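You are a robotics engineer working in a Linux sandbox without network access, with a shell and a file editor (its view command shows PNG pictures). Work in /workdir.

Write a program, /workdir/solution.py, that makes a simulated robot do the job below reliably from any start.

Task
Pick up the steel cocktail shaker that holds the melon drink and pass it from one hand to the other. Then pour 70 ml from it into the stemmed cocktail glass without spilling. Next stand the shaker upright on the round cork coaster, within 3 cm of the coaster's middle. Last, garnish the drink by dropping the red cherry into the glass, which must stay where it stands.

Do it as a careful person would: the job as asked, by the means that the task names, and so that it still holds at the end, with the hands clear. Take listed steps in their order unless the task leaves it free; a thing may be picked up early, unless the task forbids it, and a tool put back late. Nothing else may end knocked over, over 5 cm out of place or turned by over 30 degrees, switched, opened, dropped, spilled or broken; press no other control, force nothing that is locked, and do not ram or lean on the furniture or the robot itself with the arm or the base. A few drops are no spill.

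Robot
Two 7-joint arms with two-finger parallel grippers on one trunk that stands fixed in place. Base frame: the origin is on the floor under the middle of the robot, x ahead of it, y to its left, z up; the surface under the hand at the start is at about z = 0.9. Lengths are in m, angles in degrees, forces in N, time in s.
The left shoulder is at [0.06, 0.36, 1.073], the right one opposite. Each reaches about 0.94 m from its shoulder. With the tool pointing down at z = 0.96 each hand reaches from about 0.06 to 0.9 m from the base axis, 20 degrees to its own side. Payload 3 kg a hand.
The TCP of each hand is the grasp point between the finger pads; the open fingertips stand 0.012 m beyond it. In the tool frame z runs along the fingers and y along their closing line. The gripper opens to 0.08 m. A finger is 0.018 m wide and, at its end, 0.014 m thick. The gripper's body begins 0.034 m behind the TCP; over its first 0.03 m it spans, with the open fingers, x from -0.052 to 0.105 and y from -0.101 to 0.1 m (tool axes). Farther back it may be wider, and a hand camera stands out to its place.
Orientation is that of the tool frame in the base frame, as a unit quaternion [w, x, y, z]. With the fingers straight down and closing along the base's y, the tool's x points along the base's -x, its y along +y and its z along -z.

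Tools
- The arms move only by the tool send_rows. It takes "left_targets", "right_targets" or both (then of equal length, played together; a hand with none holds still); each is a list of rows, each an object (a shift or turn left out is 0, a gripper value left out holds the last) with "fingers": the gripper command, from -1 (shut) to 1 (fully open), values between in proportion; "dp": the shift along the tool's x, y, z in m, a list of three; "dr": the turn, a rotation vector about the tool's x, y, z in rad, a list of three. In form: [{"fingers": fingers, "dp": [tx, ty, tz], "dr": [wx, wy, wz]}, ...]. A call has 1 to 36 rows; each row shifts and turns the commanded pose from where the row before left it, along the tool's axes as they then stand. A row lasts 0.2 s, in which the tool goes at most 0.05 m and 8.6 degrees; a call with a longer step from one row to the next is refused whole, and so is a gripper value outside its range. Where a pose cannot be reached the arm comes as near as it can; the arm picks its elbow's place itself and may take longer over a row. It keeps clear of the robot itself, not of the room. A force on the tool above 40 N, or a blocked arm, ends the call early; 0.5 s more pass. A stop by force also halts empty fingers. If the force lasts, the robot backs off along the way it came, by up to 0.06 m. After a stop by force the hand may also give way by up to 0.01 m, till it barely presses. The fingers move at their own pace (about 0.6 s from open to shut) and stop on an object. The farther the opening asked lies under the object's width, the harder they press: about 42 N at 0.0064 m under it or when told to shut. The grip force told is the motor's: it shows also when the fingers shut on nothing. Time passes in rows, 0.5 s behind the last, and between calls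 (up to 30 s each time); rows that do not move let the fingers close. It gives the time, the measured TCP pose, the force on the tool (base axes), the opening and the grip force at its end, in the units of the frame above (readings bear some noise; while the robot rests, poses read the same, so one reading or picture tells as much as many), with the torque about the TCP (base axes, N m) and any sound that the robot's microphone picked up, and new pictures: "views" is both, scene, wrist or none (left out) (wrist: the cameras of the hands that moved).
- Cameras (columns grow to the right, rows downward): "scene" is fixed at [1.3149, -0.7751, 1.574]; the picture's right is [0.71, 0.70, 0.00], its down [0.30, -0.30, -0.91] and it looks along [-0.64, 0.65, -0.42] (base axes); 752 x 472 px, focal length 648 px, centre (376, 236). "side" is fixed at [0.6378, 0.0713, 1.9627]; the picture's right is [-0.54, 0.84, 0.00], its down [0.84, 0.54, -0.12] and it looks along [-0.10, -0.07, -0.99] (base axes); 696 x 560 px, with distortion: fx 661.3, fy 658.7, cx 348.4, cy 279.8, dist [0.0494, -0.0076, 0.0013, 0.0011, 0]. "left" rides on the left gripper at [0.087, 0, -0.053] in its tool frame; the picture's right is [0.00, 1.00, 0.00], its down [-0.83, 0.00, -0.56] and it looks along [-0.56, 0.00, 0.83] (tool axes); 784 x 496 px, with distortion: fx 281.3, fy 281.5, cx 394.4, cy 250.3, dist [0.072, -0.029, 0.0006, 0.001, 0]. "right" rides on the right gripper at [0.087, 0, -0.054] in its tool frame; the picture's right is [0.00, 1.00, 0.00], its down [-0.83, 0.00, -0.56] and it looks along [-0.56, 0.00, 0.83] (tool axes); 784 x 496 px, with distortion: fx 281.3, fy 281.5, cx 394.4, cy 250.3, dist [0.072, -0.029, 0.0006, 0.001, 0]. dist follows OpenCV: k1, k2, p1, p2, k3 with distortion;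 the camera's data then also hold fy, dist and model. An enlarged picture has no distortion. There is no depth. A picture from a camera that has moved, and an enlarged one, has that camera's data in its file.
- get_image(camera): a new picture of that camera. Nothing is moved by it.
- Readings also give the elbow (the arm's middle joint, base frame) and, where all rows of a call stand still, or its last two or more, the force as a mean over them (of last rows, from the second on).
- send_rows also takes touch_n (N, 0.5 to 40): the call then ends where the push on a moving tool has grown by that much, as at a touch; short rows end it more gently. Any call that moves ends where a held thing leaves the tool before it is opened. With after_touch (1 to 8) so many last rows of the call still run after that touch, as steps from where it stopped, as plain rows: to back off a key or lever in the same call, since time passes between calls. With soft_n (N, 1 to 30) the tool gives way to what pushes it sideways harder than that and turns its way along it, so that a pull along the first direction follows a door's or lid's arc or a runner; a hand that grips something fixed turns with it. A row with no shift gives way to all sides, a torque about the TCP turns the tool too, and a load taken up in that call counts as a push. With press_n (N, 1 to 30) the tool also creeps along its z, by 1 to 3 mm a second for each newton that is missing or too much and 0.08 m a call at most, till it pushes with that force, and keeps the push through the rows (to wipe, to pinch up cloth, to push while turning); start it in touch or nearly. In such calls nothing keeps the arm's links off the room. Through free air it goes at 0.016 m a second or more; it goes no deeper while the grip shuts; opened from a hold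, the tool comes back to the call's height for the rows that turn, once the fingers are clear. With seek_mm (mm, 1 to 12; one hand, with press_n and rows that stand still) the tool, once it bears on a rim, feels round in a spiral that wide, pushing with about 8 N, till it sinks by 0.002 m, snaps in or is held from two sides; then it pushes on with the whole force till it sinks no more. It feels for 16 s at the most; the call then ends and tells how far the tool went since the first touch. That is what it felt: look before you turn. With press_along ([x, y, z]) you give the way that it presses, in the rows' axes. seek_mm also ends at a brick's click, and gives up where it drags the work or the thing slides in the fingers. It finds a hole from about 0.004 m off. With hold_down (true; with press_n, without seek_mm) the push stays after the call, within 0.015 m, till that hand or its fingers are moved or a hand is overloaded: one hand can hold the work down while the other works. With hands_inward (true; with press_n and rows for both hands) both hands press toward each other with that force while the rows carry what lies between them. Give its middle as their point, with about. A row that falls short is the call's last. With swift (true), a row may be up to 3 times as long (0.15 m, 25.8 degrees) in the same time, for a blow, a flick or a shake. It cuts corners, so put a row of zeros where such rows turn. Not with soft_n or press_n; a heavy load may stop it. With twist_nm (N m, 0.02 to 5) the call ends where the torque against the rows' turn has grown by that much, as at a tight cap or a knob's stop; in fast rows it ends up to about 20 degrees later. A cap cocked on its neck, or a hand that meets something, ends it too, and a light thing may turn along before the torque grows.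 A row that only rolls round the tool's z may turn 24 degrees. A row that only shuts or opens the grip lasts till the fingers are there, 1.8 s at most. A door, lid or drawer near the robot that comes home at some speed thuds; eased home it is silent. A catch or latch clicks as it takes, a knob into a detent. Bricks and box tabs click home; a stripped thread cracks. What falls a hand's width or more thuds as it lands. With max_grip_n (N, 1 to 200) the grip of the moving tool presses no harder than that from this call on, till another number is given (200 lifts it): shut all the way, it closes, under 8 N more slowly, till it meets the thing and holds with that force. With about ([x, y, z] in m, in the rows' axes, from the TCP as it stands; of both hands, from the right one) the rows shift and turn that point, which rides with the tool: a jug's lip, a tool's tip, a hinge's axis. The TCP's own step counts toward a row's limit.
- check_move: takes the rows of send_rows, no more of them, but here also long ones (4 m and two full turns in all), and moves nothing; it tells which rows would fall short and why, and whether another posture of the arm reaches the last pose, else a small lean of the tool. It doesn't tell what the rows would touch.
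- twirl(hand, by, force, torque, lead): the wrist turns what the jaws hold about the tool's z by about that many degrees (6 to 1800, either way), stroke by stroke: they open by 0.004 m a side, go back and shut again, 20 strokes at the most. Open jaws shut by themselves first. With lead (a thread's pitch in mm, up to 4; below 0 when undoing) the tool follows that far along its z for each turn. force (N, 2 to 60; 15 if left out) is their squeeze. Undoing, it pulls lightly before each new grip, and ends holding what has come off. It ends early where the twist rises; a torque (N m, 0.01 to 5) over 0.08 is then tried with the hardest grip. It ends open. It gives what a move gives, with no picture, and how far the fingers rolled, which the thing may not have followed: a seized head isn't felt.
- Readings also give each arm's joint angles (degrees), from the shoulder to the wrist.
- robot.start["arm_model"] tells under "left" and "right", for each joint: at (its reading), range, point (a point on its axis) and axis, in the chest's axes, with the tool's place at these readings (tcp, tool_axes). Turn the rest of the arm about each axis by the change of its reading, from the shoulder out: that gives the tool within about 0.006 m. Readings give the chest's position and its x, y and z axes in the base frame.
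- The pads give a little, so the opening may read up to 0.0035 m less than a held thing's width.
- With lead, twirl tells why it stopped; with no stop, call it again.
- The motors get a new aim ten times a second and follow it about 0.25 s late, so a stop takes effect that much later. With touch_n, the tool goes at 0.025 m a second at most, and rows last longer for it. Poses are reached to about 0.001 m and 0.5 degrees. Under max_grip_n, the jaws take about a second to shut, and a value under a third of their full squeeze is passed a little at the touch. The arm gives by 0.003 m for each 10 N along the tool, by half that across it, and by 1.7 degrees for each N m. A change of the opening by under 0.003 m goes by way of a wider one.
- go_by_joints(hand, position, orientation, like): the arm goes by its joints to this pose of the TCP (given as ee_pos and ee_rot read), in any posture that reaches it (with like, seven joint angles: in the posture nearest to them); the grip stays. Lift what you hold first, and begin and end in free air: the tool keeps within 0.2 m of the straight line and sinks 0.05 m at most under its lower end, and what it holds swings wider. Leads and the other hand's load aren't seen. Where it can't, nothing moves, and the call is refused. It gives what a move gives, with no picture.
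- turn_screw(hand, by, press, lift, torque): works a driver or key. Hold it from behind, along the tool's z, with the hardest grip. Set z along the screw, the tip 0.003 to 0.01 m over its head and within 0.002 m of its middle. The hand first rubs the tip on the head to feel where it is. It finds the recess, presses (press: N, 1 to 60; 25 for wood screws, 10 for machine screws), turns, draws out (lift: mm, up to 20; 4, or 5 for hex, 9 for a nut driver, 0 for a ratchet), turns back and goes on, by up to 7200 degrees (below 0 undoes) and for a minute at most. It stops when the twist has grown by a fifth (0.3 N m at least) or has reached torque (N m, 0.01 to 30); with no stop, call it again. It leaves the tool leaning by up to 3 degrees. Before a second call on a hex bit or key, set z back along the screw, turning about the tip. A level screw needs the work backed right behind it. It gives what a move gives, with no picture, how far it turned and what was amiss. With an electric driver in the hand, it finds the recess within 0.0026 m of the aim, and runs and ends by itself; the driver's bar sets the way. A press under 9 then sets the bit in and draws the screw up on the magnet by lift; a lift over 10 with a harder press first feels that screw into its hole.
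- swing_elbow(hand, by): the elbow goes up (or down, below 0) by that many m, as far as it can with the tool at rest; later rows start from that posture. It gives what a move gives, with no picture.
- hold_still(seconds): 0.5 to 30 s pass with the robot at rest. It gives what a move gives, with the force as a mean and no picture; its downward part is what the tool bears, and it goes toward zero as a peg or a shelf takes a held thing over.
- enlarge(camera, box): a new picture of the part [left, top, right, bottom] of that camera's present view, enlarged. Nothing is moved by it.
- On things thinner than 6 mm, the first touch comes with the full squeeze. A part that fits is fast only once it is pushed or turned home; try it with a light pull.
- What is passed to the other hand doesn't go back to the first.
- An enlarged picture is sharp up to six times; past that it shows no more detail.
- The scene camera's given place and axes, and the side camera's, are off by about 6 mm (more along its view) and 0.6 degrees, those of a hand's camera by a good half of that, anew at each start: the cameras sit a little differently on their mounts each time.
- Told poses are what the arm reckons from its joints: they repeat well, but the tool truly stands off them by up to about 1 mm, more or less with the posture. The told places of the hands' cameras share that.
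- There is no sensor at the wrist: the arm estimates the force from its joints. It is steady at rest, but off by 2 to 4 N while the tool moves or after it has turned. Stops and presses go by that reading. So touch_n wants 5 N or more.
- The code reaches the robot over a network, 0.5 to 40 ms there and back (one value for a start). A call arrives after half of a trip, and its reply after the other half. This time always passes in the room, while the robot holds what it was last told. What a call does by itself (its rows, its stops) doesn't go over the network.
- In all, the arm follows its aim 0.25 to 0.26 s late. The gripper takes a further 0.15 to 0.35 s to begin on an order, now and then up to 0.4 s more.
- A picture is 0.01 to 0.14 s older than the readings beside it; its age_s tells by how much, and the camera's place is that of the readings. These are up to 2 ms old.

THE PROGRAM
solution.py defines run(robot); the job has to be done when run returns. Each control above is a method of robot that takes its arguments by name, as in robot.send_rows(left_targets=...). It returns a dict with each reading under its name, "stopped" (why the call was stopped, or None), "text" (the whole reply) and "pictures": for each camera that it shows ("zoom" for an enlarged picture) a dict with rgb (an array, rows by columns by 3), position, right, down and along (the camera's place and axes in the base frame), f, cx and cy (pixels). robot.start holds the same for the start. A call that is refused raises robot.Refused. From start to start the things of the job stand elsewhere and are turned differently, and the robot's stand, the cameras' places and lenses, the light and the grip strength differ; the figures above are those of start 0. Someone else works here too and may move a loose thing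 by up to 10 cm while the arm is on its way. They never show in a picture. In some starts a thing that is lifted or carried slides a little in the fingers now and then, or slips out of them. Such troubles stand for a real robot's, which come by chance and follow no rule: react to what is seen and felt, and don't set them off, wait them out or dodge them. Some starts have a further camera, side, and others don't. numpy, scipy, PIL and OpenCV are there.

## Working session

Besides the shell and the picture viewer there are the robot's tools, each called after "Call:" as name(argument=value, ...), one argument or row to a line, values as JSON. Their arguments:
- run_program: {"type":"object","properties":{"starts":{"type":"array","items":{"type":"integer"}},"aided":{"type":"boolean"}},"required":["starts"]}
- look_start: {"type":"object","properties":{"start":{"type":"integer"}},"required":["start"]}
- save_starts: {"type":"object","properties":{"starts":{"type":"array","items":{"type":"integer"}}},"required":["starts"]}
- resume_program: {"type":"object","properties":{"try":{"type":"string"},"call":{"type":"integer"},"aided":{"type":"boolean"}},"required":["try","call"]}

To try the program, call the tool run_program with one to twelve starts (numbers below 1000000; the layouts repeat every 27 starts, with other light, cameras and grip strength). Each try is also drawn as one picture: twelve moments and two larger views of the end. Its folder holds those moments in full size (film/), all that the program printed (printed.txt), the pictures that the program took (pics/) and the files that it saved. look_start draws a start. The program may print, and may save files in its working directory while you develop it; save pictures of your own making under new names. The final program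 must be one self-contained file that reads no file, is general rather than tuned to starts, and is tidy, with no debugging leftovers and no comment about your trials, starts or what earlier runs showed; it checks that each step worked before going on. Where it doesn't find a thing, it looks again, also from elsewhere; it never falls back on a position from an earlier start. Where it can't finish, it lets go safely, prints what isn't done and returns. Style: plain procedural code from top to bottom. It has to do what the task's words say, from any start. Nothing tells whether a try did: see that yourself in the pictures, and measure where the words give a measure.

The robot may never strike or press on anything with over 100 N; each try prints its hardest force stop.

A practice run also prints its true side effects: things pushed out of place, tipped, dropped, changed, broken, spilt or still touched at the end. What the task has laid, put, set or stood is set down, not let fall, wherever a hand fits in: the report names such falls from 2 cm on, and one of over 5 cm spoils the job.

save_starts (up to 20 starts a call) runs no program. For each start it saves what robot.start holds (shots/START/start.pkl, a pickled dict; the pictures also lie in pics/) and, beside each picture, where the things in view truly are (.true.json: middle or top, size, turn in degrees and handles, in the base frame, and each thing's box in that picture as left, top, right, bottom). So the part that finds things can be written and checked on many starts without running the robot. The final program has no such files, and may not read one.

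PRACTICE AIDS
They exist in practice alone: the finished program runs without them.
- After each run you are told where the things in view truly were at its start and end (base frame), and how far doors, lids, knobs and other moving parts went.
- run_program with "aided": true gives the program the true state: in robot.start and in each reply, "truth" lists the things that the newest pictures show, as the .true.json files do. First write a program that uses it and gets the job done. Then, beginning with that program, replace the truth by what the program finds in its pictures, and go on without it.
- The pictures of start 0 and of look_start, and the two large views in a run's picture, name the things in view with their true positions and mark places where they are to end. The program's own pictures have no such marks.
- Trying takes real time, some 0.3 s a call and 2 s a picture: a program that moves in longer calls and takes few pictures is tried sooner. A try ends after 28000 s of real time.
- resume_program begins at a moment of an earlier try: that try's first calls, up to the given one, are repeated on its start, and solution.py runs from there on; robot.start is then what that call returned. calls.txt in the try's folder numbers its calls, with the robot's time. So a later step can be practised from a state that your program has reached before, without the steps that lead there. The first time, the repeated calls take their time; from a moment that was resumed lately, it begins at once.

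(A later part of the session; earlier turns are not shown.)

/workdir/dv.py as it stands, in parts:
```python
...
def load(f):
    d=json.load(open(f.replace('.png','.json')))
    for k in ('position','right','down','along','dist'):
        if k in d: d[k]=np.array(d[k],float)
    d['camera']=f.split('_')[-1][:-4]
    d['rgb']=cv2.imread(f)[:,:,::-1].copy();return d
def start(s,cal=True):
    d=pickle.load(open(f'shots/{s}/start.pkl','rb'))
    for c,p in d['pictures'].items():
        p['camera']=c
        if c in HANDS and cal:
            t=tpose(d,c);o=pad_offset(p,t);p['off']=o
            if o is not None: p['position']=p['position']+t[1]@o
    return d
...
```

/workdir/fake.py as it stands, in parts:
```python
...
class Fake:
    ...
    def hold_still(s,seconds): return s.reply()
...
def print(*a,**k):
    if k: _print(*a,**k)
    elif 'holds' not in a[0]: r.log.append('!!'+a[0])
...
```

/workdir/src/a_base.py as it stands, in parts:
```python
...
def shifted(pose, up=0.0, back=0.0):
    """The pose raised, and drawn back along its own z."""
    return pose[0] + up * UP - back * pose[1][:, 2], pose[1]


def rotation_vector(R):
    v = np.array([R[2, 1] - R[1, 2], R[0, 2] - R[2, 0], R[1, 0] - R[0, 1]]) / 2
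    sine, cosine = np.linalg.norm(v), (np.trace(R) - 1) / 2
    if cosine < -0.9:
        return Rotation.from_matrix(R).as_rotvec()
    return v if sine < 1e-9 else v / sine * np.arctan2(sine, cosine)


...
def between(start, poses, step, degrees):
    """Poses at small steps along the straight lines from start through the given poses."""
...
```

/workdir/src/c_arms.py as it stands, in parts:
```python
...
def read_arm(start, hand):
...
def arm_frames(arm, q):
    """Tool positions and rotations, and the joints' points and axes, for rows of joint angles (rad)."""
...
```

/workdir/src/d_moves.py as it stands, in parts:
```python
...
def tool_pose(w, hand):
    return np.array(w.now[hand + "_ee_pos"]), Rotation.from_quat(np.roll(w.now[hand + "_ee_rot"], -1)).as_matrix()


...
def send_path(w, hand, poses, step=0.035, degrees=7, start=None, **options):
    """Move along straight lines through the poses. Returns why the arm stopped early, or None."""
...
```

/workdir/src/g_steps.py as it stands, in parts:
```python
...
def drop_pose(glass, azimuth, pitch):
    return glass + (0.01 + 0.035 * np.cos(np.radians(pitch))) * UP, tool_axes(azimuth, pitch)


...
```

```bash
cd /workdir && cat src/g_steps.py
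```

```text
# ---------------------------------------------------------------- picking the shaker up and passing it on

def barrel_grip(azimuth):
    """The left hand's pose on the barrel, in the shaker's frame. From far aside it stops short of the block."""
    R = tool_axes(azimuth, 3)
    return BARREL_GRIP_H * UP - (0.002 if abs(azimuth) < 40 else 0.005) * R[:, 2], R


def block_grip():
    """The right hand's pose on the block, in the shaker's frame."""
    return np.array([0.046, 0, BLOCK_GRIP_H]), tool_axes(180, 5)


def carried(w, shaker_pose):
    """The holding hand's pose that puts the shaker at a pose."""
    return chain(shaker_pose, inverse(w.hold))


def upright(pose, z):
    return at_height(pose[0], z), turn(UP, bearing(pose[1][:, 0]))


def stand_clear(w, hand):
    """Draw an empty hand back and up, toward its own side."""
    here = tool_pose(w, hand)
    side = LEFT if hand == "left" else -LEFT
    free = present_balls(w, hand), obstacles_for(w, hand)
    shifts = list(product((0.1, 0.05, 0), (0.15, 0.08, 0), (0.12, 0.05, 0)))
    paths = [[((shifted(here, up, back)[0] + out * side, here[1]), *free)] for back, up, out in shifts]
    best = best_of(rehearse(w.arms[hand], [posture(w, hand)] * len(paths), paths), -2 * np.sum(shifts, axis=1))
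    if best is not None:
        send_path(w, hand, [paths[best][0][0]])


def meeting_poses(w):
    """Poses of the shaker at which the right hand can take it, each with a cost."""
    poses = [(np.array([x, y, CARRY_Z]), turn(UP, spin))
             for x, y, spin in product((0.5, 0.58), (0.1, 0.0, -0.12), (-90, -75, -60, -45, -30))]
    free = riding_balls(), obstacles_for(w, "right", but=("arm", "shaker"))
    paths = [[(shifted(chain(pose, block_grip()), back=back), *free) for back in (0.1, 0)] for pose in poses]
    grades = rehearse(w.arms["right"], [posture(w, "right")] * len(paths), paths)
    return [(pose, 1 - np.sqrt(grade) + abs(pose[0][1]) / 2 + abs(bearing(pose[1][:, 0]) + 70) / 400)
            for pose, grade in zip(poses, grades) if grade > 0]


def ready_right_hand(w):
    """Turn the right hand toward the left one, well away from the things."""
    free = riding_balls(), obstacles_for(w, "right")
    paths = [[((np.array([0.5, y, 1.28]), tool_axes(100, 4)), *free)] for y in (-0.3, -0.36)]
    approach(w, "right", paths, [0, 0.05], "its waiting place")


def line_up_on_barrel(w):
    """Bring the open left hand just before the barrel, following the shaker if it is moved. Returns the grip."""
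    meetings = meeting_poses(w)
    for _ in range(5):
        shaker, empty = w.things["shaker"], riding_balls()
        everything, others = obstacles_for(w, "left"), obstacles_for(w, "left", but=("shaker",))
        standing = obstacles_for(w, "left", but=("arm", "shaker"))
        grips, paths, costs = [], [], []
        for azimuth, (meeting, cost) in product((-42, -38, -30, -20, -10, 10, 20, 30, 38, 42), meetings):
            grip = barrel_grip(azimuth)
            pose, passing, loaded = chain(shaker, grip), chain(meeting, grip), riding_balls(hold=inverse(grip))
            grips.append(grip)
            paths.append([(shifted(pose, 0.12, 0.1), empty, everything), (shifted(pose, 0, 0.07), empty, others),
                          (pose, empty, others), (shifted(pose, CARRY_Z - TABLE), loaded, others),
                          (passing, loaded, standing), (shifted(passing, back=0.1), empty, standing)])
            costs.append(cost + abs(azimuth + 20) / 500 + max(abs(azimuth) - 30, 0) / 30)
        grip = grips[approach(w, "left", paths, costs, "the shaker")]
        pic = picture(w, "left")
        shift = spot(w, "shaker", [pic])
        spot(w, "glass", [pic])
        if shift is None:
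            search(w, "shaker")
        elif shift < 0.02 and gap(shaker, w.things["shaker"])[1] < 12:
            move(w, "left", [shifted(chain(w.things["shaker"], grip), back=0.07)])
            shift = spot(w, "shaker", [picture(w, "left")])
            if shift is not None and shift < 0.012:
                return grip
            move(w, "left", [shifted(tool_pose(w, "left"), 0.1, 0.08)])
    raise Setback("the left hand could not be lined up on the shaker")


def let_go_of_shaker(w, hand, level=TABLE):
    """Open the hand on the shaker, which stands or is in the other hand, and draw it back."""
    set_fingers(w, hand, 0.08 if hand == "left" else 0.07)
    if w.holder == hand:
        w.things["shaker"], w.holder = upright(held_shaker(w), level), None
    send_path(w, hand, [shifted(tool_pose(w, hand), back=0.075)], step=0.015)


def lower_shaker(w, level):
    """Lower the shaker, upright, until it stands on what lies at this level."""
    hand, shaker = w.holder, held_shaker(w)
    if shaker[0][2] > level + 0.012 or tilt_of(shaker[1]) > 4:
        send_path(w, hand, [carried(w, upright(shaker, level + 0.008))], step=0.005, touch_n=12)
    send_path(w, hand, [carried(w, upright(shaker, level - 0.008))], step=0.001, touch_n=6)


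def lift_shaker(w, pose, height, step, slide):
    """Lift the left hand from its pose on the barrel. If the shaker slides by more than allowed, put it back."""
    send_path(w, "left", [shifted(pose, height)], step=step)
    if width(w, "left") < 0.06 or not measure_hold(w, ["left"]):
        send_path(w, "left", [pose], step=0.005, touch_n=6)
    elif inverse(w.hold)[0][2] > BARREL_GRIP_H + slide:
        lower_shaker(w, TABLE)
    else:
        return True
    return False


def pick_up_shaker(w):
    ready_right_hand(w)
    for _ in range(6):
        grip = line_up_on_barrel(w)
        pose = chain(w.things["shaker"], grip)
        if send_path(w, "left", [shifted(pose, back=0.05), pose], step=0.01) is None:
            set_fingers(w, "left", 0)
        if 0.06 < width(w, "left") < 0.072:
            w.holder, w.hold, w.origins["shaker"] = "left", inverse(grip), w.things.pop("shaker")[0]
            if lift_shaker(w, pose, 0.03, 0.008, 0.008) and lift_shaker(w, pose, CARRY_Z - TABLE, 0.02, 0.025):
                return
        let_go_of_shaker(w, "left")
    raise Setback("the shaker did not stay in the left hand")


def take_by_block(w, shaker):
    """Grip the shaker's block with the right hand, from just before it. Returns whether that worked."""
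    pose = chain(shaker, block_grip())
    if send_path(w, "right", [shifted(pose, back=0.045), pose], step=0.01) is None:
        set_fingers(w, "right", 0)
        if 0.033 < width(w, "right") < 0.046:
            w.holder, w.hold = "right", inverse(block_grip())
            w.things.pop("shaker", None)
            return True
    let_go_of_shaker(w, "right")
    return False


def pass_shaker(w):
    move(w, "left", [carried(w, upright(held_shaker(w), CARRY_Z))], step=0.01, degrees=3)
    meetings, others = meeting_poses(w), obstacles_for(w, "left")
    paths = [[(carried(w, meeting), present_balls(w, "left"), others),
              (shifted(carried(w, meeting), back=0.1), riding_balls(), others)] for meeting, _ in meetings]
    meeting = meetings[choose(w, "left", paths, [cost for _, cost in meetings], "the right hand")][0]
    move(w, "left", [carried(w, meeting)], step=0.025, degrees=5)
    set_fingers(w, "right", 0.066)
    for _ in range(4):
        check_hold(w)
        if tilt_of(held_shaker(w)[1]) > 4:
            move(w, "left", [carried(w, meeting)], step=0.01, degrees=3)
        move(w, "right", [shifted(chain(held_shaker(w), block_grip()), back=0.08)])
        before = held_shaker(w)
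        steady = measure_hold(w, HANDS) and gap(before, held_shaker(w))[1] < 8
        if steady and take_by_block(w, held_shaker(w)):
            let_go_of_shaker(w, "left")
            return
    raise Setback("the right hand did not get hold of the shaker's block")


def fetch_shaker(w):
    """Get the shaker from wherever it is into the right hand, by way of the left."""
    if w.holder is None:
        if "shaker" not in w.things:
            set_fingers(w, "left", 0.08)
            search(w, "shaker")
        pick_up_shaker(w)
    pass_shaker(w)


# ---------------------------------------------------------------- pouring

def pouring_pose(glass, azimuth, tilt):
    """The shaker's pose when it leans toward the azimuth with its lip just over the glass."""
    out, t = heading(azimuth), np.radians(max(tilt, 1))
    R = turn(np.cross(UP, out), tilt) @ turn(UP, azimuth - LIP_AZIMUTH)
    lift = max(min(0.17 * np.cos(t), 0.045 / np.tan(t)), 0.17 * np.cos(t) * np.clip((60 - tilt) / 30, 0, 1), 0)
    lip = glass + (0.023 + lift) * UP - 0.008 * out
    return lip - R @ (RIM_R * heading(LIP_AZIMUTH) + SHAKER_H * UP), R


def beside_glass(glass, azimuth):
    position, R = pouring_pose(glass, azimuth, 0)
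    return at_height(position, CARRY_Z) - 0.07 * heading(azimuth), R


def line_up_on_glass(w):
    """Bring the shaker beside the glass and the left camera opposite it. Returns the azimuth of the pour."""
    for _ in range(5):
        stand_clear(w, "left")
        check_hold(w)
        glass = w.things["glass"][0]
        everything, standing = obstacles_for(w, "right"), obstacles_for(w, "right", but=("arm",))
        azimuths = (125, 115, 135, 105, 145, 95, 85)
        paths = [[(carried(w, beside_glass(glass, azimuth)), present_balls(w, "right"), everything)]
                 + [(carried(w, pouring_pose(glass, azimuth, tilt)), riding_balls(0.042), standing)
                    for tilt in (0, 30, 60, 80, 98)] for azimuth in azimuths]
        azimuth = azimuths[choose(w, "right", paths, [abs(a - 125) / 300 for a in azimuths], "the glass")]
        move(w, "right", [carried(w, beside_glass(glass, azimuth))], step=0.025, degrees=5)
        swept = [as_obstacles(placed(pouring_pose(glass, azimuth, tilt), SHAKER_BALLS)) for tilt in (45, 65, 80, 95)]
        views = list(product(azimuth - 180 + np.arange(-45, 46, 15), (35, 42), (0.25, 0.3)))
        costs = [abs(side - azimuth + 185) / 100 + (elevation - 35) / 100 + far for side, elevation, far in views]
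        take_view(w, "left", glass - 0.02 * UP, views, costs, np.vstack([obstacles_for(w, "left")] + swept), ("glass",))
        shift = spot(w, "glass", [picture(w, "left")])
        if shift is None:
            search(w, "glass")
        elif shift < 0.015:
            return azimuth
    raise Setback("the shaker could not be lined up on the glass")


def tip_shaker(w, aim, azimuth, tilts):
    """Tip the shaker about its lip through the tilts; a repeated one is a pause. Returns the hand's new aim."""
    steps = [np.linspace(old, new, 2 + int(abs(new - old) / 4))[1:] for old, new in zip(tilts, tilts[1:])]
    poses = [carried(w, pouring_pose(w.things["glass"][0], azimuth, tilt)) for tilt in np.hstack([tilts[0], *steps])]
    move(w, "right", poses, step=0.02, start=aim)
    return poses[-1]


def swing_in_hand(w):
    """By how many degrees the shaker has turned in the fingers; a slide too small to be sure of is not noted."""
    before = w.hold
    for both_cameras in (False, True):
        w.hold = before
        check_hold(w, both_cameras)
        distance, angle = gap(inverse(before), inverse(w.hold))
        if distance < 0.004 and angle < 2:
            w.hold = before
            return 0
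    return angle


def pour(w):
    """Pour in ever smaller dashes, and read the level in the glass after each one."""
    azimuth = line_up_on_glass(w)
    box = box_around(picture(w, "left"), w.things["glass"][0] - 0.015 * UP, 0.07)
    poured = drink_in_glass(w, box)
    check_hold(w, both_cameras=True)
    w.tilt = max(w.tilt - 6, 58)
    rest = w.tilt - 3
    try:
        aim = tip_shaker(w, None, azimuth, [0, rest])
        for _ in range(80):
            if poured > POUR_ML - 1.5 or w.tilt > 102:
                break
            swing = swing_in_hand(w)
            rest, w.tilt = rest - swing, w.tilt - swing
            aim = tip_shaker(w, aim, azimuth, [rest, w.tilt - 1.5] + [w.tilt] * 6 + [w.tilt - 1.5] + [w.tilt - 3] * 4)
            rest, before, poured = w.tilt - 3, poured, settled_drink(w, box)
            gained, wanted = max(poured - before, 0), max((POUR_ML - poured) / 2, 2.5)
            w.tilt += np.clip((wanted - 0.5 * gained) / ML_PER_DEGREE, -1 if gained > 0.5 else 0.35, 2.5)
    finally:
        if w.holder:
            tip_shaker(w, None, azimuth, [min(rest, tilt_of(held_shaker(w)[1])), 0])
            move(w, "right", [carried(w, beside_glass(w.things["glass"][0], azimuth))], step=0.02)
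    poured = settled_drink(w, box)
    if poured < POUR_ML - 3:
        raise Setback(f"only {poured:.0f} ml are in the glass")
    print(f"The glass holds {poured:.0f} ml.")


# ---------------------------------------------------------------- standing the shaker down

def standing_pose(place, R):
    """The shaker's pose that has a place between the barrel's middle and that of its whole base."""
    return place - 0.008 * R[:, 0], R


def bring_shaker_over(w, place):
    """Carry the shaker to 5 cm over a place, turned so that the hand can leave it there."""
    hand = w.holder
    check_hold(w)
    lifted = carried(w, upright(held_shaker(w), max(held_shaker(w)[0][2], CARRY_Z)))
    obstacles = obstacles_for(w, hand)
    loaded, empty = (present_balls(w, hand), obstacles), (riding_balls(), obstacles)
    paths, costs = [], []
    for higher, spin in product((0, 0.06), range(0, 360, 10)):
        pose = carried(w, standing_pose(place, turn(UP, spin)))
        paths.append([(shifted(lifted, higher), *loaded), (shifted(pose, CARRY_Z - place[2] + higher), *loaded),
                      (shifted(pose, 0.05), *loaded), (pose, *loaded),
                      (shifted(pose, 0, 0.08), *empty), (shifted(pose, 0.15, 0.1), *empty)])
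        costs.append(abs(bearing(pose[1][:, 2]) - (25 if hand == "right" else -25)) / 200 + higher)
    path = paths[choose(w, hand, paths, costs, "set the shaker down")]
    move(w, hand, [leg[0] for leg in path[:3]], step=0.025, degrees=5)


def set_shaker_down(w, place):
    hand = w.holder
    check_hold(w, both_cameras=True)
    pose = standing_pose(place, upright(held_shaker(w), 0)[1])
    move(w, hand, [carried(w, shifted(pose, 0.03))], step=0.01, degrees=3)
    lower_shaker(w, place[2])
    let_go_of_shaker(w, hand, place[2])


def line_up_on_coaster(w):
    """Bring the shaker over the coaster and the left camera beside it, following the coaster if it is moved."""
    for _ in range(5):
        coaster = w.things["coaster"][0]
        bring_shaker_over(w, coaster)
        views = list(product(np.arange(-105, 16, 15), (30, 45), (0.3, 0.4, 0.5)))
        take_view(w, "left", coaster, views, [far / 2 for _, _, far in views], obstacles_for(w, "left"), ("shaker",))
        shift = spot(w, "coaster", [picture(w, camera) for camera in w.cameras if camera != "right"])
        if shift is not None and shift < 0.015:
            return
        stand_clear(w, "left")
        if shift is None:
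            move(w, "right", [shifted(tool_pose(w, "right"), 0.15)], step=0.025)
            search(w, "coaster")
    raise Setback("the shaker could not be lined up on the coaster")


def stands_on_coaster(w):
    """Whether the hands' cameras show the shaker upright, with the coaster's edge close around its foot."""
    pics = [picture(w, hand) for hand in HANDS]
    modes = [shift_mode(AHEAD, 0.005), shift_mode(LEFT, 0.005), turn_mode(UP, 5)]
    pose, support = fit_outline([shrunk(pic, 2) for pic in pics], shaker_outline, w.things["shaker"], modes, 2, trust=0.1)
    if support < 0.3:
        return False
    w.things["shaker"] = pose
    foot = chain(pose, (0.008 * AHEAD, np.eye(3)))[0]
    finds = [find_coaster(pic, hole=0.04, least=0.2) for pic in pics]
    return any(found and apart(found[0], foot) < 0.018 for found in finds)


def stand_shaker_on_coaster(w):
    for tries_left in (2, 1, 0):
        line_up_on_coaster(w)
        set_shaker_down(w, w.things["coaster"][0])
        done = stands_on_coaster(w)
        if done or not tries_left or not take_by_block(w, w.things["shaker"]):
            break
    for hand in HANDS:
        stand_clear(w, hand)
    if not done:
        print("Not done: the shaker does not stand at the coaster's middle.")


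# ---------------------------------------------------------------- the cherry

def cherry_grip(cherry, azimuth, pitch):
    return at_height(cherry, TABLE + (0.0145 if pitch == 90 else 0.0175)), tool_axes(azimuth, pitch)


def turning_cost(w, hand, pose):
    return gap(tool_pose(w, hand), pose)[1] / 1000


def ways_to_cherry(w, hand):
    """Paths that take the cherry in each of the grips, and their costs."""
    free = riding_balls(0.05), obstacles_for(w, hand, but=("cherry",))
    paths, costs = [], []
    for azimuth, pitch in CHERRY_GRIPS:
        pose = cherry_grip(w.things["cherry"][0], azimuth, pitch)
        before = shifted(pose, back=0.05)
        paths.append([(end, *free) for end in (shifted(pose, 0.15, 0.05), before, pose, before, shifted(before, 0.15))])
        costs.append(abs(90 - pitch) / 200 + turning_cost(w, hand, pose))
    return paths, costs


def drop_pose(glass, azimuth, pitch):
    return glass + (0.01 + 0.035 * np.cos(np.radians(pitch))) * UP, tool_axes(azimuth, pitch)


def ways_to_glass(w, hand):
    """Paths that bring the cherry just over the glass in each of the drops, and their costs."""
    obstacles = obstacles_for(w, hand, but=("cherry",))
    poses = [drop_pose(w.things["glass"][0], *drop) for drop in CHERRY_DROPS]
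    paths = [[(shifted(pose, 0.03, 0.05), riding_balls(0.04), obstacles), (pose, HAND_BALLS, obstacles)] for pose in poses]
    return paths, [turning_cost(w, hand, pose) + (75 - pitch) / 400 for pose, (_, pitch) in zip(poses, CHERRY_DROPS)]


def worth_for_cherry(w, hand):
    plans = [plan_approach(w, hand, *ways(w, hand)) for ways in (ways_to_cherry, ways_to_glass)]
    return min(plan[0] if plan else -np.inf for plan in plans)


def line_up_on_cherry(w):
    """Bring the hand that suits best just before the cherry, following it if it is moved. Returns hand and pose."""
    for _ in range(6):
        worth = worth_for_cherry(w, "left")
        hand = "left" if worth > 0.7 or worth >= worth_for_cherry(w, "right") else "right"
        set_fingers(w, hand, 0.05)
        grip = CHERRY_GRIPS[approach(w, hand, *ways_to_cherry(w, hand), "the cherry")]
        shift = spot(w, "cherry", [picture(w, hand)])
        if shift is None or shift < 0.02:
            move(w, hand, [shifted(cherry_grip(w.things["cherry"][0], *grip), back=0.05)], step=0.025)
            shift = spot(w, "cherry", [picture(w, hand)])
            if shift is not None and shift < 0.012:
                return hand, cherry_grip(w.things["cherry"][0], *grip)
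            move(w, hand, [shifted(tool_pose(w, hand), 0.15)])
        stand_clear(w, hand)
        if shift is None:
            search(w, "cherry")
    raise Setback("no hand could be lined up on the cherry")


def holds_cherry(w, hand):
    return 0.012 < width(w, hand) < 0.028


def pick_up_cherry(w):
    """Returns the hand that now holds the cherry well over the bar top, or None."""
    hand, pose = line_up_on_cherry(w)
    send_path(w, hand, [shifted(pose, back=0.03), pose], step=0.008)
    set_fingers(w, hand, 0, max_grip_n=15)
    w.origins["cherry"], before = pose, shifted(pose, back=0.05)
    send_path(w, hand, [before], step=0.015)
    if not holds_cherry(w, hand):
        set_fingers(w, hand, 0.05)
    send_path(w, hand, [shifted(before, 0.15)], step=0.02)
    return hand if holds_cherry(w, hand) else None


def drop_cherry(w, hand):
    """Carry the cherry over the glass and let it fall. Returns whether it left the fingers over the bowl."""
    for _ in range(4):
        try:
            drop = CHERRY_DROPS[approach(w, hand, *ways_to_glass(w, hand), "the glass")]
        except Setback:
            if holds_cherry(w, hand):
                raise
        if not holds_cherry(w, hand):
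            break
        shift = spot(w, "glass", [picture(w, hand)])
        if shift is None:
            search(w, "glass")
        elif shift < 0.015:
            pose = drop_pose(w.things["glass"][0], *drop)
            send_path(w, hand, [shifted(pose, 0.03, 0.05), pose], step=0.015)
            break
    else:
        raise Setback("the cherry could not be lined up on the glass")
    over_bowl = apart(tool_pose(w, hand)[0], w.things["glass"][0]) < 0.03
    set_fingers(w, hand, 0.04)
    send_path(w, hand, [shifted(tool_pose(w, hand), 0.03, 0.05)], step=0.02)
    stand_clear(w, hand)
    return over_bowl


def garnish(w):
    for _ in range(5):
        hand = next((hand for hand in HANDS if holds_cherry(w, hand)), None) or pick_up_cherry(w)
        if hand and drop_cherry(w, hand):
            if spot(w, "cherry", [picture(w, camera) for camera in w.cameras]) is None:
                return
        else:
            search(w, "cherry")
    raise Setback("the cherry did not get into the glass")


# ---------------------------------------------------------------- the whole job

def attempt(w, step):
    """Do a step. After a setback, draw the empty hands back and take it up again."""
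    for tries_left in (2, 1, 0):
        try:
            return step(w)
        except (Setback, w.robot.Refused):
            if not tries_left:
                raise
        for hand in HANDS:
            if hand != w.holder:
                stand_clear(w, hand)


def put_things_down(w):
    """Put what the hands still hold back on the bar top."""
    if w.holder:
        places = [w.origins["shaker"]] + ([w.things["coaster"][0]] if w.holder == "right" else [])
        for place in places[::-1] + [at_height(held_shaker(w)[0], TABLE)]:
            try:
                bring_shaker_over(w, place)
            except Setback:
                continue
            set_shaker_down(w, place)
            break
    for hand in HANDS:
        if holds_cherry(w, hand):
            pose, free = w.origins["cherry"], (riding_balls(0.05), obstacles_for(w, hand, but=("cherry",)))
            ends = shifted(pose, 0.15, 0.05), shifted(pose, back=0.05), pose
            approach(w, hand, [[(end, *free) for end in ends]], [0], "put the cherry back")
            move(w, hand, ends, step=0.015)
            set_fingers(w, hand, 0.05)
            move(w, hand, ends[::-1], step=0.015)
        if hand != w.holder:
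            stand_clear(w, hand)


def run(robot):
    w = SimpleNamespace(robot=robot, now=robot.start, cameras=list(robot.start["pictures"]),
                        arms={hand: read_arm(robot.start, hand) for hand in HANDS},
                        offsets={hand: np.zeros(3) for hand in HANDS}, things={}, origins={},
                        holder=None, hold=None, tilt=0)
    survey(w)
    steps = [("finding the things", find_the_rest), ("picking up and passing the shaker", fetch_shaker),
             ("pouring", pour), ("standing the shaker on the coaster", stand_shaker_on_coaster), ("the garnish", garnish)]
    for k, (_, step) in enumerate(steps):
        try:
            attempt(w, step)
        except (Setback, robot.Refused) as trouble:
            print(f"Not done: {', '.join(name for name, _ in steps[k:])}; {trouble}.")
            try:
                put_things_down(w)
            except (Setback, robot.Refused) as more_trouble:
                print(f"What the hands hold could not be put down: {more_trouble}.")
            return
```

```bash
cd /workdir && cat src/z_dev.py; tail -30 runs/019_start108/printed.txt | cut -c1-330; sed -n 125,140p runs/019_start108/calls.txt | cut -c1-300
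```

```text
# ================= development logging only
import pickle, os, time
np.set_printoptions(precision=4, suppress=True, linewidth=170)
DEV = {"truth": {}, "n": 0}
NAMES = {"shaker": "right cocktail shaker", "glass": "cocktail glass", "coaster": "coaster", "cherry": "cocktail cherry"}
class Logged:
    def __init__(s, robot):
        s.r = robot; s.start = robot.start; s.Refused = robot.Refused; s.keep(robot.start)
    def keep(s, r):
        for t in r.get("truth") or []: DEV["truth"][t["name"]] = t
    def __getattr__(s, name):
        def call(**k):
            r = getattr(s.r, name)(**k); s.keep(r); DEV["n"] += 1
            if "clock" in r and name not in ("get_image", "enlarge") and (r["stopped"] or len(k.get("right_targets", [0, 0])) != 1 or "fingers" in k["right_targets"][0]):
                h = "left" if "left_targets" in k else "right" if "right_targets" in k else k.get("hand", "right")
                rows = k.get(h + "_targets", [])
                print(f'   #{DEV["n"]} {r["clock"]:.0f}s {name[:4]} {h[0]}{len(rows)}', np.round(r[h + "_ee_pos"], 3), np.round(r[h + "_joint angles"]).astype(int), "F", r[h + "_contact_force"], "w", r[h + "_grip_width"], r[h + "_grip_force"], "STOP " + str(r["stopped"]) if r["stopped"] else "", r.get("sound") or r.get("sounds") or "")
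                extra = [l for l in r["text"].split("\n") if not l.startswith(("left", "right", "chest", "clock"))]
                if extra and not r["stopped"]: print("      text:", extra)
            return r
        return call
def true_of(name):
    t = DEV["truth"].get(NAMES[name])
    return t and {k: v for k, v in t.items() if k in ("centre", "yaw", "tilt", "foot_top_z")}
_spot = spot
def spot(w, name, pics):
    shift = _spot(w, name, pics); p = w.things.get(name); t = true_of(name)
    c = p and p[0] + (p[1] @ [0.016, 0, 0] if name == "shaker" else 0)
    print(f'  SPOT #{DEV["n"]}', name, [q["camera"] for q in pics], "shift", shift if shift is None else round(shift, 4), c, p and round(bearing(p[1][:, 0]), 1), "ERR", t and p and ((c - t["centre"])[:2] * 1000).round(1))
    return shift
_fit = fit_outline
def fit_outline(*a, **k):
    r = _fit(*a, **k); DEV["sup"] = r[1]; return r
_mh = measure_hold
def measure_hold(w, pics):
    old = w.hold; ok = _mh(w, pics); p = held_shaker(w); g = inverse(w.hold)
    print(f'  HOLD #{DEV["n"]}', list(pics), f'sup {DEV["sup"]:.2f} tcp', g[0], "pitch %.1f" % -np.degrees(np.arcsin(g[1][2, 2])), "mid", p[0] + p[1] @ [0.016, 0, 0.079], "tilt %.1f yaw %.1f" % (tilt_of(p[1]), bearing(p[1][:, 0]) - 90), true_of("shaker"))
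    return ok
_best = best_of
def best_of(g, c):
    k = _best(g, c); DEV["grade"] = g[k] if k is not None else 0; return k
def _wrap(name):
    f = globals()[name]
    def g(w, hand, paths, costs, purpose):
        k = f(w, hand, paths, costs, purpose); R = paths[k][0][0][1]
        print(f'  PLAN {hand} {purpose}: {DEV["grade"]:.2f} az {bearing(R[:, 0] + R[:, 2]):.0f} pitch {-np.degrees(np.arcsin(R[2, 2])):.0f}'); return k
    globals()[name] = g
for _n in ("choose", "approach"): _wrap(_n)
_picture = corrected
def corrected(w, camera, pic):
    DEV["w"] = w; out = _picture(w, camera, pic)
    with open("state.pkl", "ab") as f:
        pickle.dump({"n": DEV["n"], "camera": camera, "zoom": "dist" not in pic and camera in HANDS, "position": out["position"], "things": dict(w.things), "holder": w.holder, "hold": w.hold, "tools": {h: tool_pose(w, h) for h in HANDS}, "truth": dict(DEV["truth"]), "clock": w.now["clock"]}, f)
    return out
_dg = drink_in_glass
def drink_in_glass(w, box):
    v = _dg(w, box); print(f'  METER {w.now["clock"]:.1f}s tilt {tilt_of(held_shaker(w)[1]):.1f} ml {v:.1f} sup {DEV["sup"]:.2f}', true_of("shaker")); return v
_fc = find_coaster
def find_coaster(pic, hole=0.0, least=0.45):
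    r = _fc(pic, hole, least)
    if hole: print("  RING", pic["camera"], r)
    return r
_init = Setback.__init__
def _i(s, *a): print("  SETBACK", *a); _init(s, *a)
Setback.__init__ = _i
KNOCK = False
if KNOCK:
    def stand_shaker_on_coaster(w):
        p, R = tool_pose(w, "left"); g = w.things["glass"][0]
        move(w, "right", [shifted(tool_pose(w, "right"), 0.15)])
        set_fingers(w, "left", 0)
        d = unit(at_height(g - p, 0))
        send_path(w, "left", [(at_height(p, 1.03), R), (at_height(g, 1.03) - 0.11 * d, R)], step=0.02)
        send_path(w, "left", [(at_height(g, 1.015) + 0.08 * d, R)], step=0.1, swift=True)
        w.robot.hold_still(seconds=8)
    def garnish(w): pass
_run = run
def run(robot):
    _run(Logged(robot))
  PLAN left a place to look from: 1.00 az -75 pitch 11
  SPOT #111 coaster ['scene', 'left', 'side'] shift 0.0093 [ 0.6355 -0.17    0.906 ] 0.0 ERR [-2.5  5. ]
  HOLD #113 ['left', 'right'] sup 0.62 tcp [0.0459 0.0004 0.0773] pitch 5.9 mid [ 0.6282 -0.1854  1.0346] tilt 1.0 yaw -229.8 {'centre': [0.628, -0.187, 1.034], 'yaw': 130.0, 'tilt': 2, 'foot_top_z': [0.953, 1.115]}
   #114 167s send r3 [ 0.607 -0.195  1.013] [  8   2   1 143 142  55  20] F [-1.2, 5.3, -1.2] w 0.0419 38.4  
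   #115 169s send r5 [ 0.607 -0.195  0.992] [  8   5   1 143 143  58  18] F [-1.6, 0.4, -3.0] w 0.0419 38.0  
   #116 172s send r17 [ 0.607 -0.195  0.984] [  8   7   1 143 143  60  17] F [-0.7, 0.4, -4.9] w 0.0419 38.2 STOP stopped in row 11 (right hand): the force on the tool changed by as much as was asked; the commanded pose now lies on the row's line, as far along as the tool got 
   #117 173s send r1 [ 0.607 -0.195  0.984] [  8   6   1 143 143  58  18] F [0.2, 1.0, -1.6] w 0.0699 0.0  
   #118 174s send r5 [ 0.55  -0.243  0.991] [  5  -3  -2 155 137  62  19] F [1.1, 0.5, -3.2] w 0.0699 0.1  
  RING left (array([ 0.637, -0.17 ,  0.906]), 0.40536102652549744)
  RING right (array([ 0.635, -0.174,  0.906]), 0.4211593568325043)
   #121 178s send l8 [0.564 0.205 1.19 ] [  6 -13  -8 134  86  72  61] F [-4.2, 0.6, 5.9] w 0.0801 0.1  
   #122 180s send r8 [ 0.473 -0.426  1.152] [-12 -35 -18 159  90  62  54] F [0.0, 0.4, -3.2] w 0.0699 0.0  
   #123 182s send l1 [0.564 0.205 1.19 ] [  6 -13  -8 134  86  72  61] F [-4.6, 0.7, 5.7] w 0.0499 0.0  
   #124 185s send l14 [0.547 0.144 1.116] [  8  -5  16 117   2  67 103] F [-4.2, 0.6, -0.1] w 0.0499 0.1  
  PLAN left the cherry: 1.00 az -100 pitch 90
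  SPOT #125 cherry ['left'] shift 0.0082 [0.5492 0.1514 0.91  ] 0.0 ERR [-0.8  1.4]
   #126 187s send l7 [0.548 0.151 0.963] [  8   6  16 129  -2  46 104] F [-3.0, 1.8, 1.4] w 0.0499 0.0  
  SPOT #127 cherry ['left'] shift 0.0011 [0.5482 0.1509 0.91  ] 0.0 ERR [-1.8  0.9]
   #128 189s send l7 [0.548 0.152 0.914] [  8  11  15 131  -5  39 106] F [-2.4, 0.1, 1.8] w 0.0499 0.1  
   #129 192s send l1 [0.548 0.152 0.914] [  8  11  15 131  -5  39 106] F [-2.3, 0.2, 0.9] w 0.0182 13.4  
   #130 193s send l4 [0.548 0.15  0.966] [  8   5  15 129  -2  46 105] F [-4.0, 1.0, 2.3] w 0.0182 13.5  
   #131 195s send l8 [0.548 0.151 1.115] [  8  -5  15 118   2  67 102] F [-2.9, 0.1, 0.5] w 0.0182 13.6  
   #132 198s send l9 [0.771 0.088 1.137] [12 51 14 34  4 95 96] F [-2.8, 1.6, 1.7] w 0.0182 13.0  
  PLAN left the glass: 1.00 az -105 pitch 75
  SPOT #133 glass ['left'] shift 0.0038 [0.7713 0.0726 1.04  ] 0.0 ERR [-0.7 -0.4]
   #134 200s send l7 [0.771 0.088 1.137] [12 51 14 34  4 95 96] F [-3.0, 1.8, 1.1] w 0.0182 12.9  
   #135 201s send l1 [0.771 0.088 1.137] [12 51 14 34  4 95 96] F [-2.9, 2.0, 1.3] w 0.0403 0.0  
   #136 201s send l4 [0.771 0.088 1.142] [13 56 14 24  3 99 96] F [-2.4, 2.0, 1.6] w 0.0403 0.1  
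   #137 203s send l5 [0.773 0.221 1.19 ] [  0  46  16  33   3 102  87] F [-3.8, 0.0, 0.9] w 0.0403 0.0  
  SPOT #141 cherry ['scene', 'right', 'left', 'side'] shift None [0.5482 0.1509 0.91  ] 0.0 ERR [-222.8   91.9]
125 185.3 s get_image
126 187.3 s send_rows
127 187.3 s get_image
128 189.2 s send_rows
129 191.9 s send_rows
130 193.2 s send_rows
131 195.3 s send_rows
132 198.4 s send_rows
133 198.4 s get_image
134 199.5 s send_rows
135 200.6 s send_rows
136 201.3 s send_rows
137 202.9 s send_rows
138 202.9 s get_image
139 202.9 s get_image
140 202.9 s get_image
```

```bash
cd /workdir && ls runs/019_start108 && cat mk.sh && cat src/a_base.py src/b_vision.py src/c_arms.py src/d_moves.py src/e_look.py src/f_meter.py src/g_steps.py > solution.py && cat >> solution.py <<'EOF'

def run(robot):
    w = SimpleNamespace(robot=robot, now=robot.start)
    w.now = robot.hold_still(seconds=0.5)
    print(w.now["text"])
    pose = drop_pose(np.array([0.7713, 0.0726, 1.04]), -105, 75)
    here, rows = tool_pose(w, "left"), []
    for p in between(here, [shifted(pose, 0.03, 0.05), pose], 0.015, 7):
        rows.append({"dp": (here[1].T @ (p[0] - here[0])).tolist(), "dr": rotation_vector(here[1].T @ p[1]).tolist()})
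        here = p
    print(rows)
    print(robot.check_move(left_targets=rows)["text"])
    r = send_path(w, "left", [shifted(pose, 0.03, 0.05), pose], step=0.015)
    print(r, w.now["text"], [k for k in w.now])
    r = send_path(w, "left", [pose], step=0.015)
    print(r, w.now["text"])
EOF
```

```text
calls.txt
film
film.png
pics
printed.txt
solution.py
state.pkl
#!/bin/bash
cd /workdir; if [ "$1" = dev ]; then cat src/[a-z]_*.py > solution.py; else cat src/[a-y]_*.py > solution.py; fi; python3 -m py_compile solution.py && wc -l solution.py
```

Call:
resume_program(
  try="019_start108",
  call=133,
)

```text
start 108: the program ran to its end; ended at 202 s after 4 calls; force stops 0; side effects: cherry is still touched; picture: runs/020_start108/film.png
truly, at the start (base frame, m): right cocktail shaker middle [0.682, 0.238, 0.979], turned -90.0 degrees; cocktail glass middle [0.772, 0.073, 0.97], turned -81.0 degrees; coaster middle [0.638, -0.175, 0.903], turned 19.0 degrees; cocktail cherry middle [0.55, 0.15, 0.91], turned -37.0 degrees; right cocktail shaker lid middle [0.703, 0.282, 1.099], turned to 102.1 degrees (shut 0.0, open 104.0); right cocktail shaker strainer middle [0.697, 0.201, 1.105], turned to 102.0 degrees (shut 0.0, open 104.0)
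truly, at the end (base frame, m): right cocktail shaker middle [0.63, -0.177, 0.985], turned 130.0 degrees; cocktail glass middle [0.772, 0.073, 0.97], turned -81.0 degrees; coaster middle [0.638, -0.175, 0.903], turned 19.0 degrees; cocktail cherry middle [0.771, 0.07, 1.054], turned -42.0 degrees; fourth lane button middle [0.926, -0.004, 0.9], slid to -0.0 (shut 0.0, open 0.003); right cocktail shaker lid middle [0.642, -0.223, 1.105], turned to 99.6 degrees (shut 0.0, open 104.0); right cocktail shaker strainer middle [0.594, -0.158, 1.111], turned to 102.7 degrees (shut 0.0, open 104.0); third lane button middle [0.92, 0.289, 0.9], slid to -0.0 (shut 0.0, open 0.003); lime wedge middle [0.761, -0.3, 0.909], turned -90.0 degrees; fifth lane button middle [0.959, -0.296, 0.9], slid to -0.0 (shut 0.0, open 0.003)
truly, parts that move: right cocktail shaker lid turns from 0 (shut) to 104 (open) degrees: 102.1 at the start, 99.3 to 102.6 on the way, 99.6 at the end; right cocktail shaker strainer turns from 0 (shut) to 104 (open) degrees: 102 at the start, 102 to 102.7 on the way, 102.7 at the end; third lane button slides from 0 (shut) to 3 (open) mm: -0 at the start, -0 to -0 on the way, -0 at the end; fourth lane button slides from 0 (shut) to 3 (open) mm: -0 at the start, -0 to -0 on the way, -0 at the end; fifth lane button slides from 0 (shut) to 3 (open) mm: -0 at the start, -0 to -0 on the way, -0 at the end; lane drive switch turns from 0 (shut) to 90 (open) degrees: 90 at the start, 90 to 90 on the way, 90 at the end
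], 'dr': [0.0, 0.0, 0.0]}, {'dp': [-0.0012940952255126072, 6.375330690052479e-18, 0.013162962464778667], 'dr': [0.0, 0.0, 0.0]}]
left hand would fall short: row 1 (row 1: the arm is stretched; short by 0.005 m and 0.0 degrees; another posture of the arm reaches the last pose)
None clock: 200.2
left_ee_pos: [0.7712, 0.0878, 1.1373]
left_ee_rot: [-0.102, -0.602, 0.787, -0.082]
left_contact_force: [-3.0, 1.8, 1.3]
left_wrist_torque: [-0.17, -0.45, 0.02]
left_grip_width: 0.0182
left_grip_force: 12.9
left_joint angles: [11.7, 50.6, 14.1, 33.8, 4.0, 94.6, 95.8]
left_elbow: [0.345, 0.2811, 1.212]
left hand out of reach, approached as far as the arm can: row 1 (row 1: the arm is stretched; short by 0.005 m and 0.0 degrees)
right_ee_pos: [0.4735, -0.4262, 1.1515]
right_ee_rot: [-0.229, 0.699, 0.252, 0.629]
right_contact_force: [0.9, 0.8, -1.6]
right_wrist_torque: [0.05, -0.35, -0.17]
right_grip_width: 0.0699
right_grip_force: 0.1
right_joint angles: [-11.7, -35.1, -18.4, 158.9, 90.5, 61.7, 53.9]
right_elbow: [-0.0599, -0.3619, 1.3768]
left joints allow a turn about the tool's z of: [310.0, -20.0]
chest position: [-0.0002, 0.0, 1.073]
chest axes: [[1.0, 0.0, 0.0], [0.0, 1.0, 0.0], [0.0, 0.0, 1.0]] ['stopped', 'text', 'clock', 'left_ee_pos', 'left_ee_rot', 'left_contact_force', 'left_wrist_torque', 'left_grip_width', 'left_grip_force', 'left_joint angles', 'left_elbow', 'left hand out of reach, approached as far as the arm can', 'right_ee_pos', 'right_ee_rot', 'right_contact_force', 'right_wrist_torque', 'right_grip_width', 'right_grip_force', 'right_joint angles', 'right_elbow', "left joints allow a turn about the tool's z of", 'chest position', 'chest axes', 'pictures']
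None clock: 202.1
left_ee_pos: [0.7709, 0.0726, 1.0589]
left_ee_rot: [-0.104, -0.603, 0.787, -0.077]
left_contact_force: [-3.3, 0.5, 1.5]
left_wrist_torque: [-0.03, -0.42, 0.1]
left_grip_width: 0.0182
left_grip_force: 13.4
left_joint angles: [10.8, 46.0, 13.9, 53.6, 5.0, 80.1, 94.5]
left_elbow: [0.3339, 0.2868, 1.2351]
right_ee_pos: [0.4736, -0.4263, 1.1515]
right_ee_rot: [-0.229, 0.699, 0.252, 0.629]
right_contact_force: [1.8, 1.1, -2.2]
right_wrist_torque: [-0.01, -0.28, 0.05]
right_grip_width: 0.0699
right_grip_force: 0.0
right_joint angles: [-11.7, -35.1, -18.4, 158.9, 90.4, 61.7, 53.9]
right_elbow: [-0.0599, -0.3619, 1.3768]
left joints allow a turn about the tool's z of: [320.0, -30.0]
chest position: [-0.0001, 0.0, 1.073]
chest axes: [[1.0, 0.0, -0.0001], [0.0, 1.0, 0.0], [0.0001, 0.0, 1.0]]
```

```bash
cd /workdir && cat fk.sh fs.sh && cat fake.py | head -120; python3 - <<'EOF'
import pickle,numpy as np
exec(open('src/a_base.py').read()); exec(open('src/c_arms.py').read())
s=pickle.load(open('shots/0/start.pkl','rb'))
arm=read_arm(s,'left')
print(np.degrees(arm['low']),np.degrees(arm['high']))
for q4 in (15,20,24,27,30,34,38,42,46,50,55,60):
    q=np.radians([[11.7,50.6,14.1,q4,4,94.6,95.8]])
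    t,R,p,a=arm_frames(arm,q)
    print(q4,np.linalg.norm(p[0,4]-p[0,1]).round(4),np.linalg.norm(p[0,5]-p[0,1]).round(4))
EOF
grep -h "^   #" runs/01[6-9]*/printed.txt | python3 -c "
import sys,re
import numpy as np
v=[]
for l in sys.stdin:
    m=re.findall(r'\[([^\]]*)\]',l)
    q=[int(x) for x in m[1].split()]
    v.append(q[3])
v=np.array(v);print(len(v),np.sort(v)[:60])"
```

```text
export OMP_NUM_THREADS=1 OPENBLAS_NUM_THREADS=1; (python3 fake.py $1 $2 $(seq 0 13) > tmp/a.txt 2>&1 &  python3 fake.py $1 $2 $(seq 14 26) > tmp/b.txt 2>&1; wait); cat tmp/a.txt tmp/b.txt | sed 's/rwaiti:1.00@100.4//; s/:1.00@/@/g' | cut -c1-400
bash fk.sh $1 $2 | awk '{printf "%s %s ",$1,($2 ~ /\[/ ? $2 $3 $4 : ""); f=0; for(i=2;i<=NF;i++) {if($i ~ /<|!!/) f=1; if(f || $i ~ /:0\.[0-5]|GJ|rch/) printf "%s ",$i}; print ""}' | grep -E ":|GJ|<|rch" | cut -c1-260
exec(open('dv.py').read())
import traceback
class Fake:
    class Refused(Exception): pass
    def __init__(s,n):
        s.start=pickle.load(open(f'shots/{n}/start.pkl','rb'));s.A={h:read_arm(s.start,h) for h in HANDS}
        s.q={h:np.radians([s.start[h+'_joint angles']]) for h in HANDS};s.w={h:0.08 for h in HANDS};s.log=[];s.t=0;s.dropped=False
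    def reply(s):
        r={'stopped':None,'clock':s.t}
        for h in HANDS:
            p,R=arm_frames(s.A[h],s.q[h])[:2]
            r[h+'_ee_pos']=p[0];r[h+'_ee_rot']=np.roll(Rotation.from_matrix(R[0]).as_quat(),1);r[h+'_joint angles']=np.degrees(s.q[h][0]);r[h+'_grip_width']=s.w[h]
        return r
    def send_rows(s,**k):
        for h in HANDS:
            p,R=[a[0] for a in arm_frames(s.A[h],s.q[h])[:2]]
            for row in k.get(h+'_targets',[]):
                s.t+=0.2
                if 'fingers' in row:
                    o=(row['fingers']+1)*0.04;s.w[h]=o if o>0.001 else (0.021 if 'max_grip_n' in k else 0.067 if h=='left' else 0.036)
                else:
                    p=p+R@row['dp'];R=R@Rotation.from_rotvec(row['dr']).as_matrix()
                    q=s.q[h].copy();q[0,2]*=0.993
                    s.q[h],_=solve_joints(s.A[h],q,p[None],R[None],3,0)
        s.t+=0.5;r=s.reply()
        if 'touch_n' in k: r['stopped']='touch'
        return r
    def go_by_joints(s,hand,position,orientation,like):
        R=Rotation.from_quat(np.roll(orientation,-1)).as_matrix();q=np.radians([like]);q[0,2]*=0.85
        s.q[hand],_=solve_joints(s.A[hand],q,np.array([position]),R[None],10,0);s.log.append('GJ'+hand[0]);return s.reply()
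    def hold_still(s,seconds): return s.reply()
def picture(w,c): return None
def measure_hold(w,p): return True
def spot(w,n,p): return None if n=='cherry' and w.robot.dropped else 0.0
def box_around(*a): return 0
def drink_in_glass(w,b): return float(np.clip((w.tilt-76)*11,0,70))
def stands_on_coaster(w): return True
_dc=drop_cherry
def drop_cherry(w,h):
    r=_dc(w,h);w.robot.dropped=True;return r
_init=Setback.__init__
def _i(s,*a): r.log.append('<'+a[0]+'>');_init(s,*a)
Setback.__init__=_i
_print=print
def print(*a,**k):
    if k: _print(*a,**k)
    elif 'holds' not in a[0]: r.log.append('!!'+a[0])
_best=best_of
def best_of(g,c):
    k=_best(g,c);LAST[0]=(g[k] if k is not None else 0,k);return k
LAST=[0]
_choose=choose
def choose(w,hand,paths,costs,purpose):
    k=_choose(w,hand,paths,costs,purpose)
    if purpose!='stand clear' or LAST[0][0]<0.5: w.robot.log.append(f'{purpose[4:9]}:{LAST[0][0]:.2f}@{bearing(paths[k][1 if len(paths[k])>1 else 0][0][1][:,2]):.0f}')
    return k
_approach=approach
def approach(w,hand,paths,costs,purpose):
    k=_approach(w,hand,paths,costs,purpose);g=rehearse(w.arms[hand],[posture(w,hand)],[paths[k]])[0];R=paths[k][0][0][1]
    w.robot.log.append(f'{hand[0]}{purpose[4:9] if purpose[0]!="a" else "view"}:{g:.2f}@{bearing(R[:,0]+R[:,2]):.0f}/{-np.degrees(np.arcsin(R[2,2])):.0f}');return k
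def survey(w):
    w.things={'shaker':(at_height(T[0],TABLE),np.eye(3)),'glass':(at_height(T[1],GLASS_TOP),np.eye(3)),'coaster':(at_height(T[2],COASTER_TOP),np.eye(3)),'cherry':(T[3],np.eye(3))}
jit=float(sys.argv[1]);rng=np.random.default_rng(int(sys.argv[2]))
for n in [int(a) for a in sys.argv[3:]] or range(27):
    T=truth(n);r=Fake(n);t=time.time();tag=''
    while jit:
        k=rng.integers(4);p=T[k]+heading(rng.uniform(0,360))*jit*rng.uniform(0.5,1)
        if p[0]>0.49 and all(apart(p,T[j])>(0.085 if 3 in (j,k) else 0.13) for j in range(4) if j!=k): tag=f'{k}{(p-T[k])[:2].round(2)}';T[k]=p;break
    try: run(r)
    except Setback as e: r.log.append('FAIL '+str(e))
    print(n,tag,*r.log,f'{r.t:.0f}s cpu{time.time()-t:.0f}',flush=True)
[-164.  -99. -164.    6. -164.  -33. -209.] [164.  99. 164. 174. 164. 179. 119.]
15 0.7156 0.7156
20 0.7181 0.7181
24 0.7191 0.7191
27 0.7193 0.7193
30 0.719 0.719
34 0.7179 0.7179
38 0.7159 0.7159
42 0.713 0.713
46 0.7093 0.7093
50 0.7047 0.7047
55 0.6978 0.6978
60 0.6895 0.6895
1625 [24 24 25 25 25 27 29 29 29 30 30 30 30 32 33 34 34 34 35 36 36 37 37 38
 38 39 40 40 41 41 42 42 44 44 44 44 44 44 46 46 46 46 47 47 47 48 48 49
 49 49 49 49 49 49 49 49 49 50 50 50]
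```

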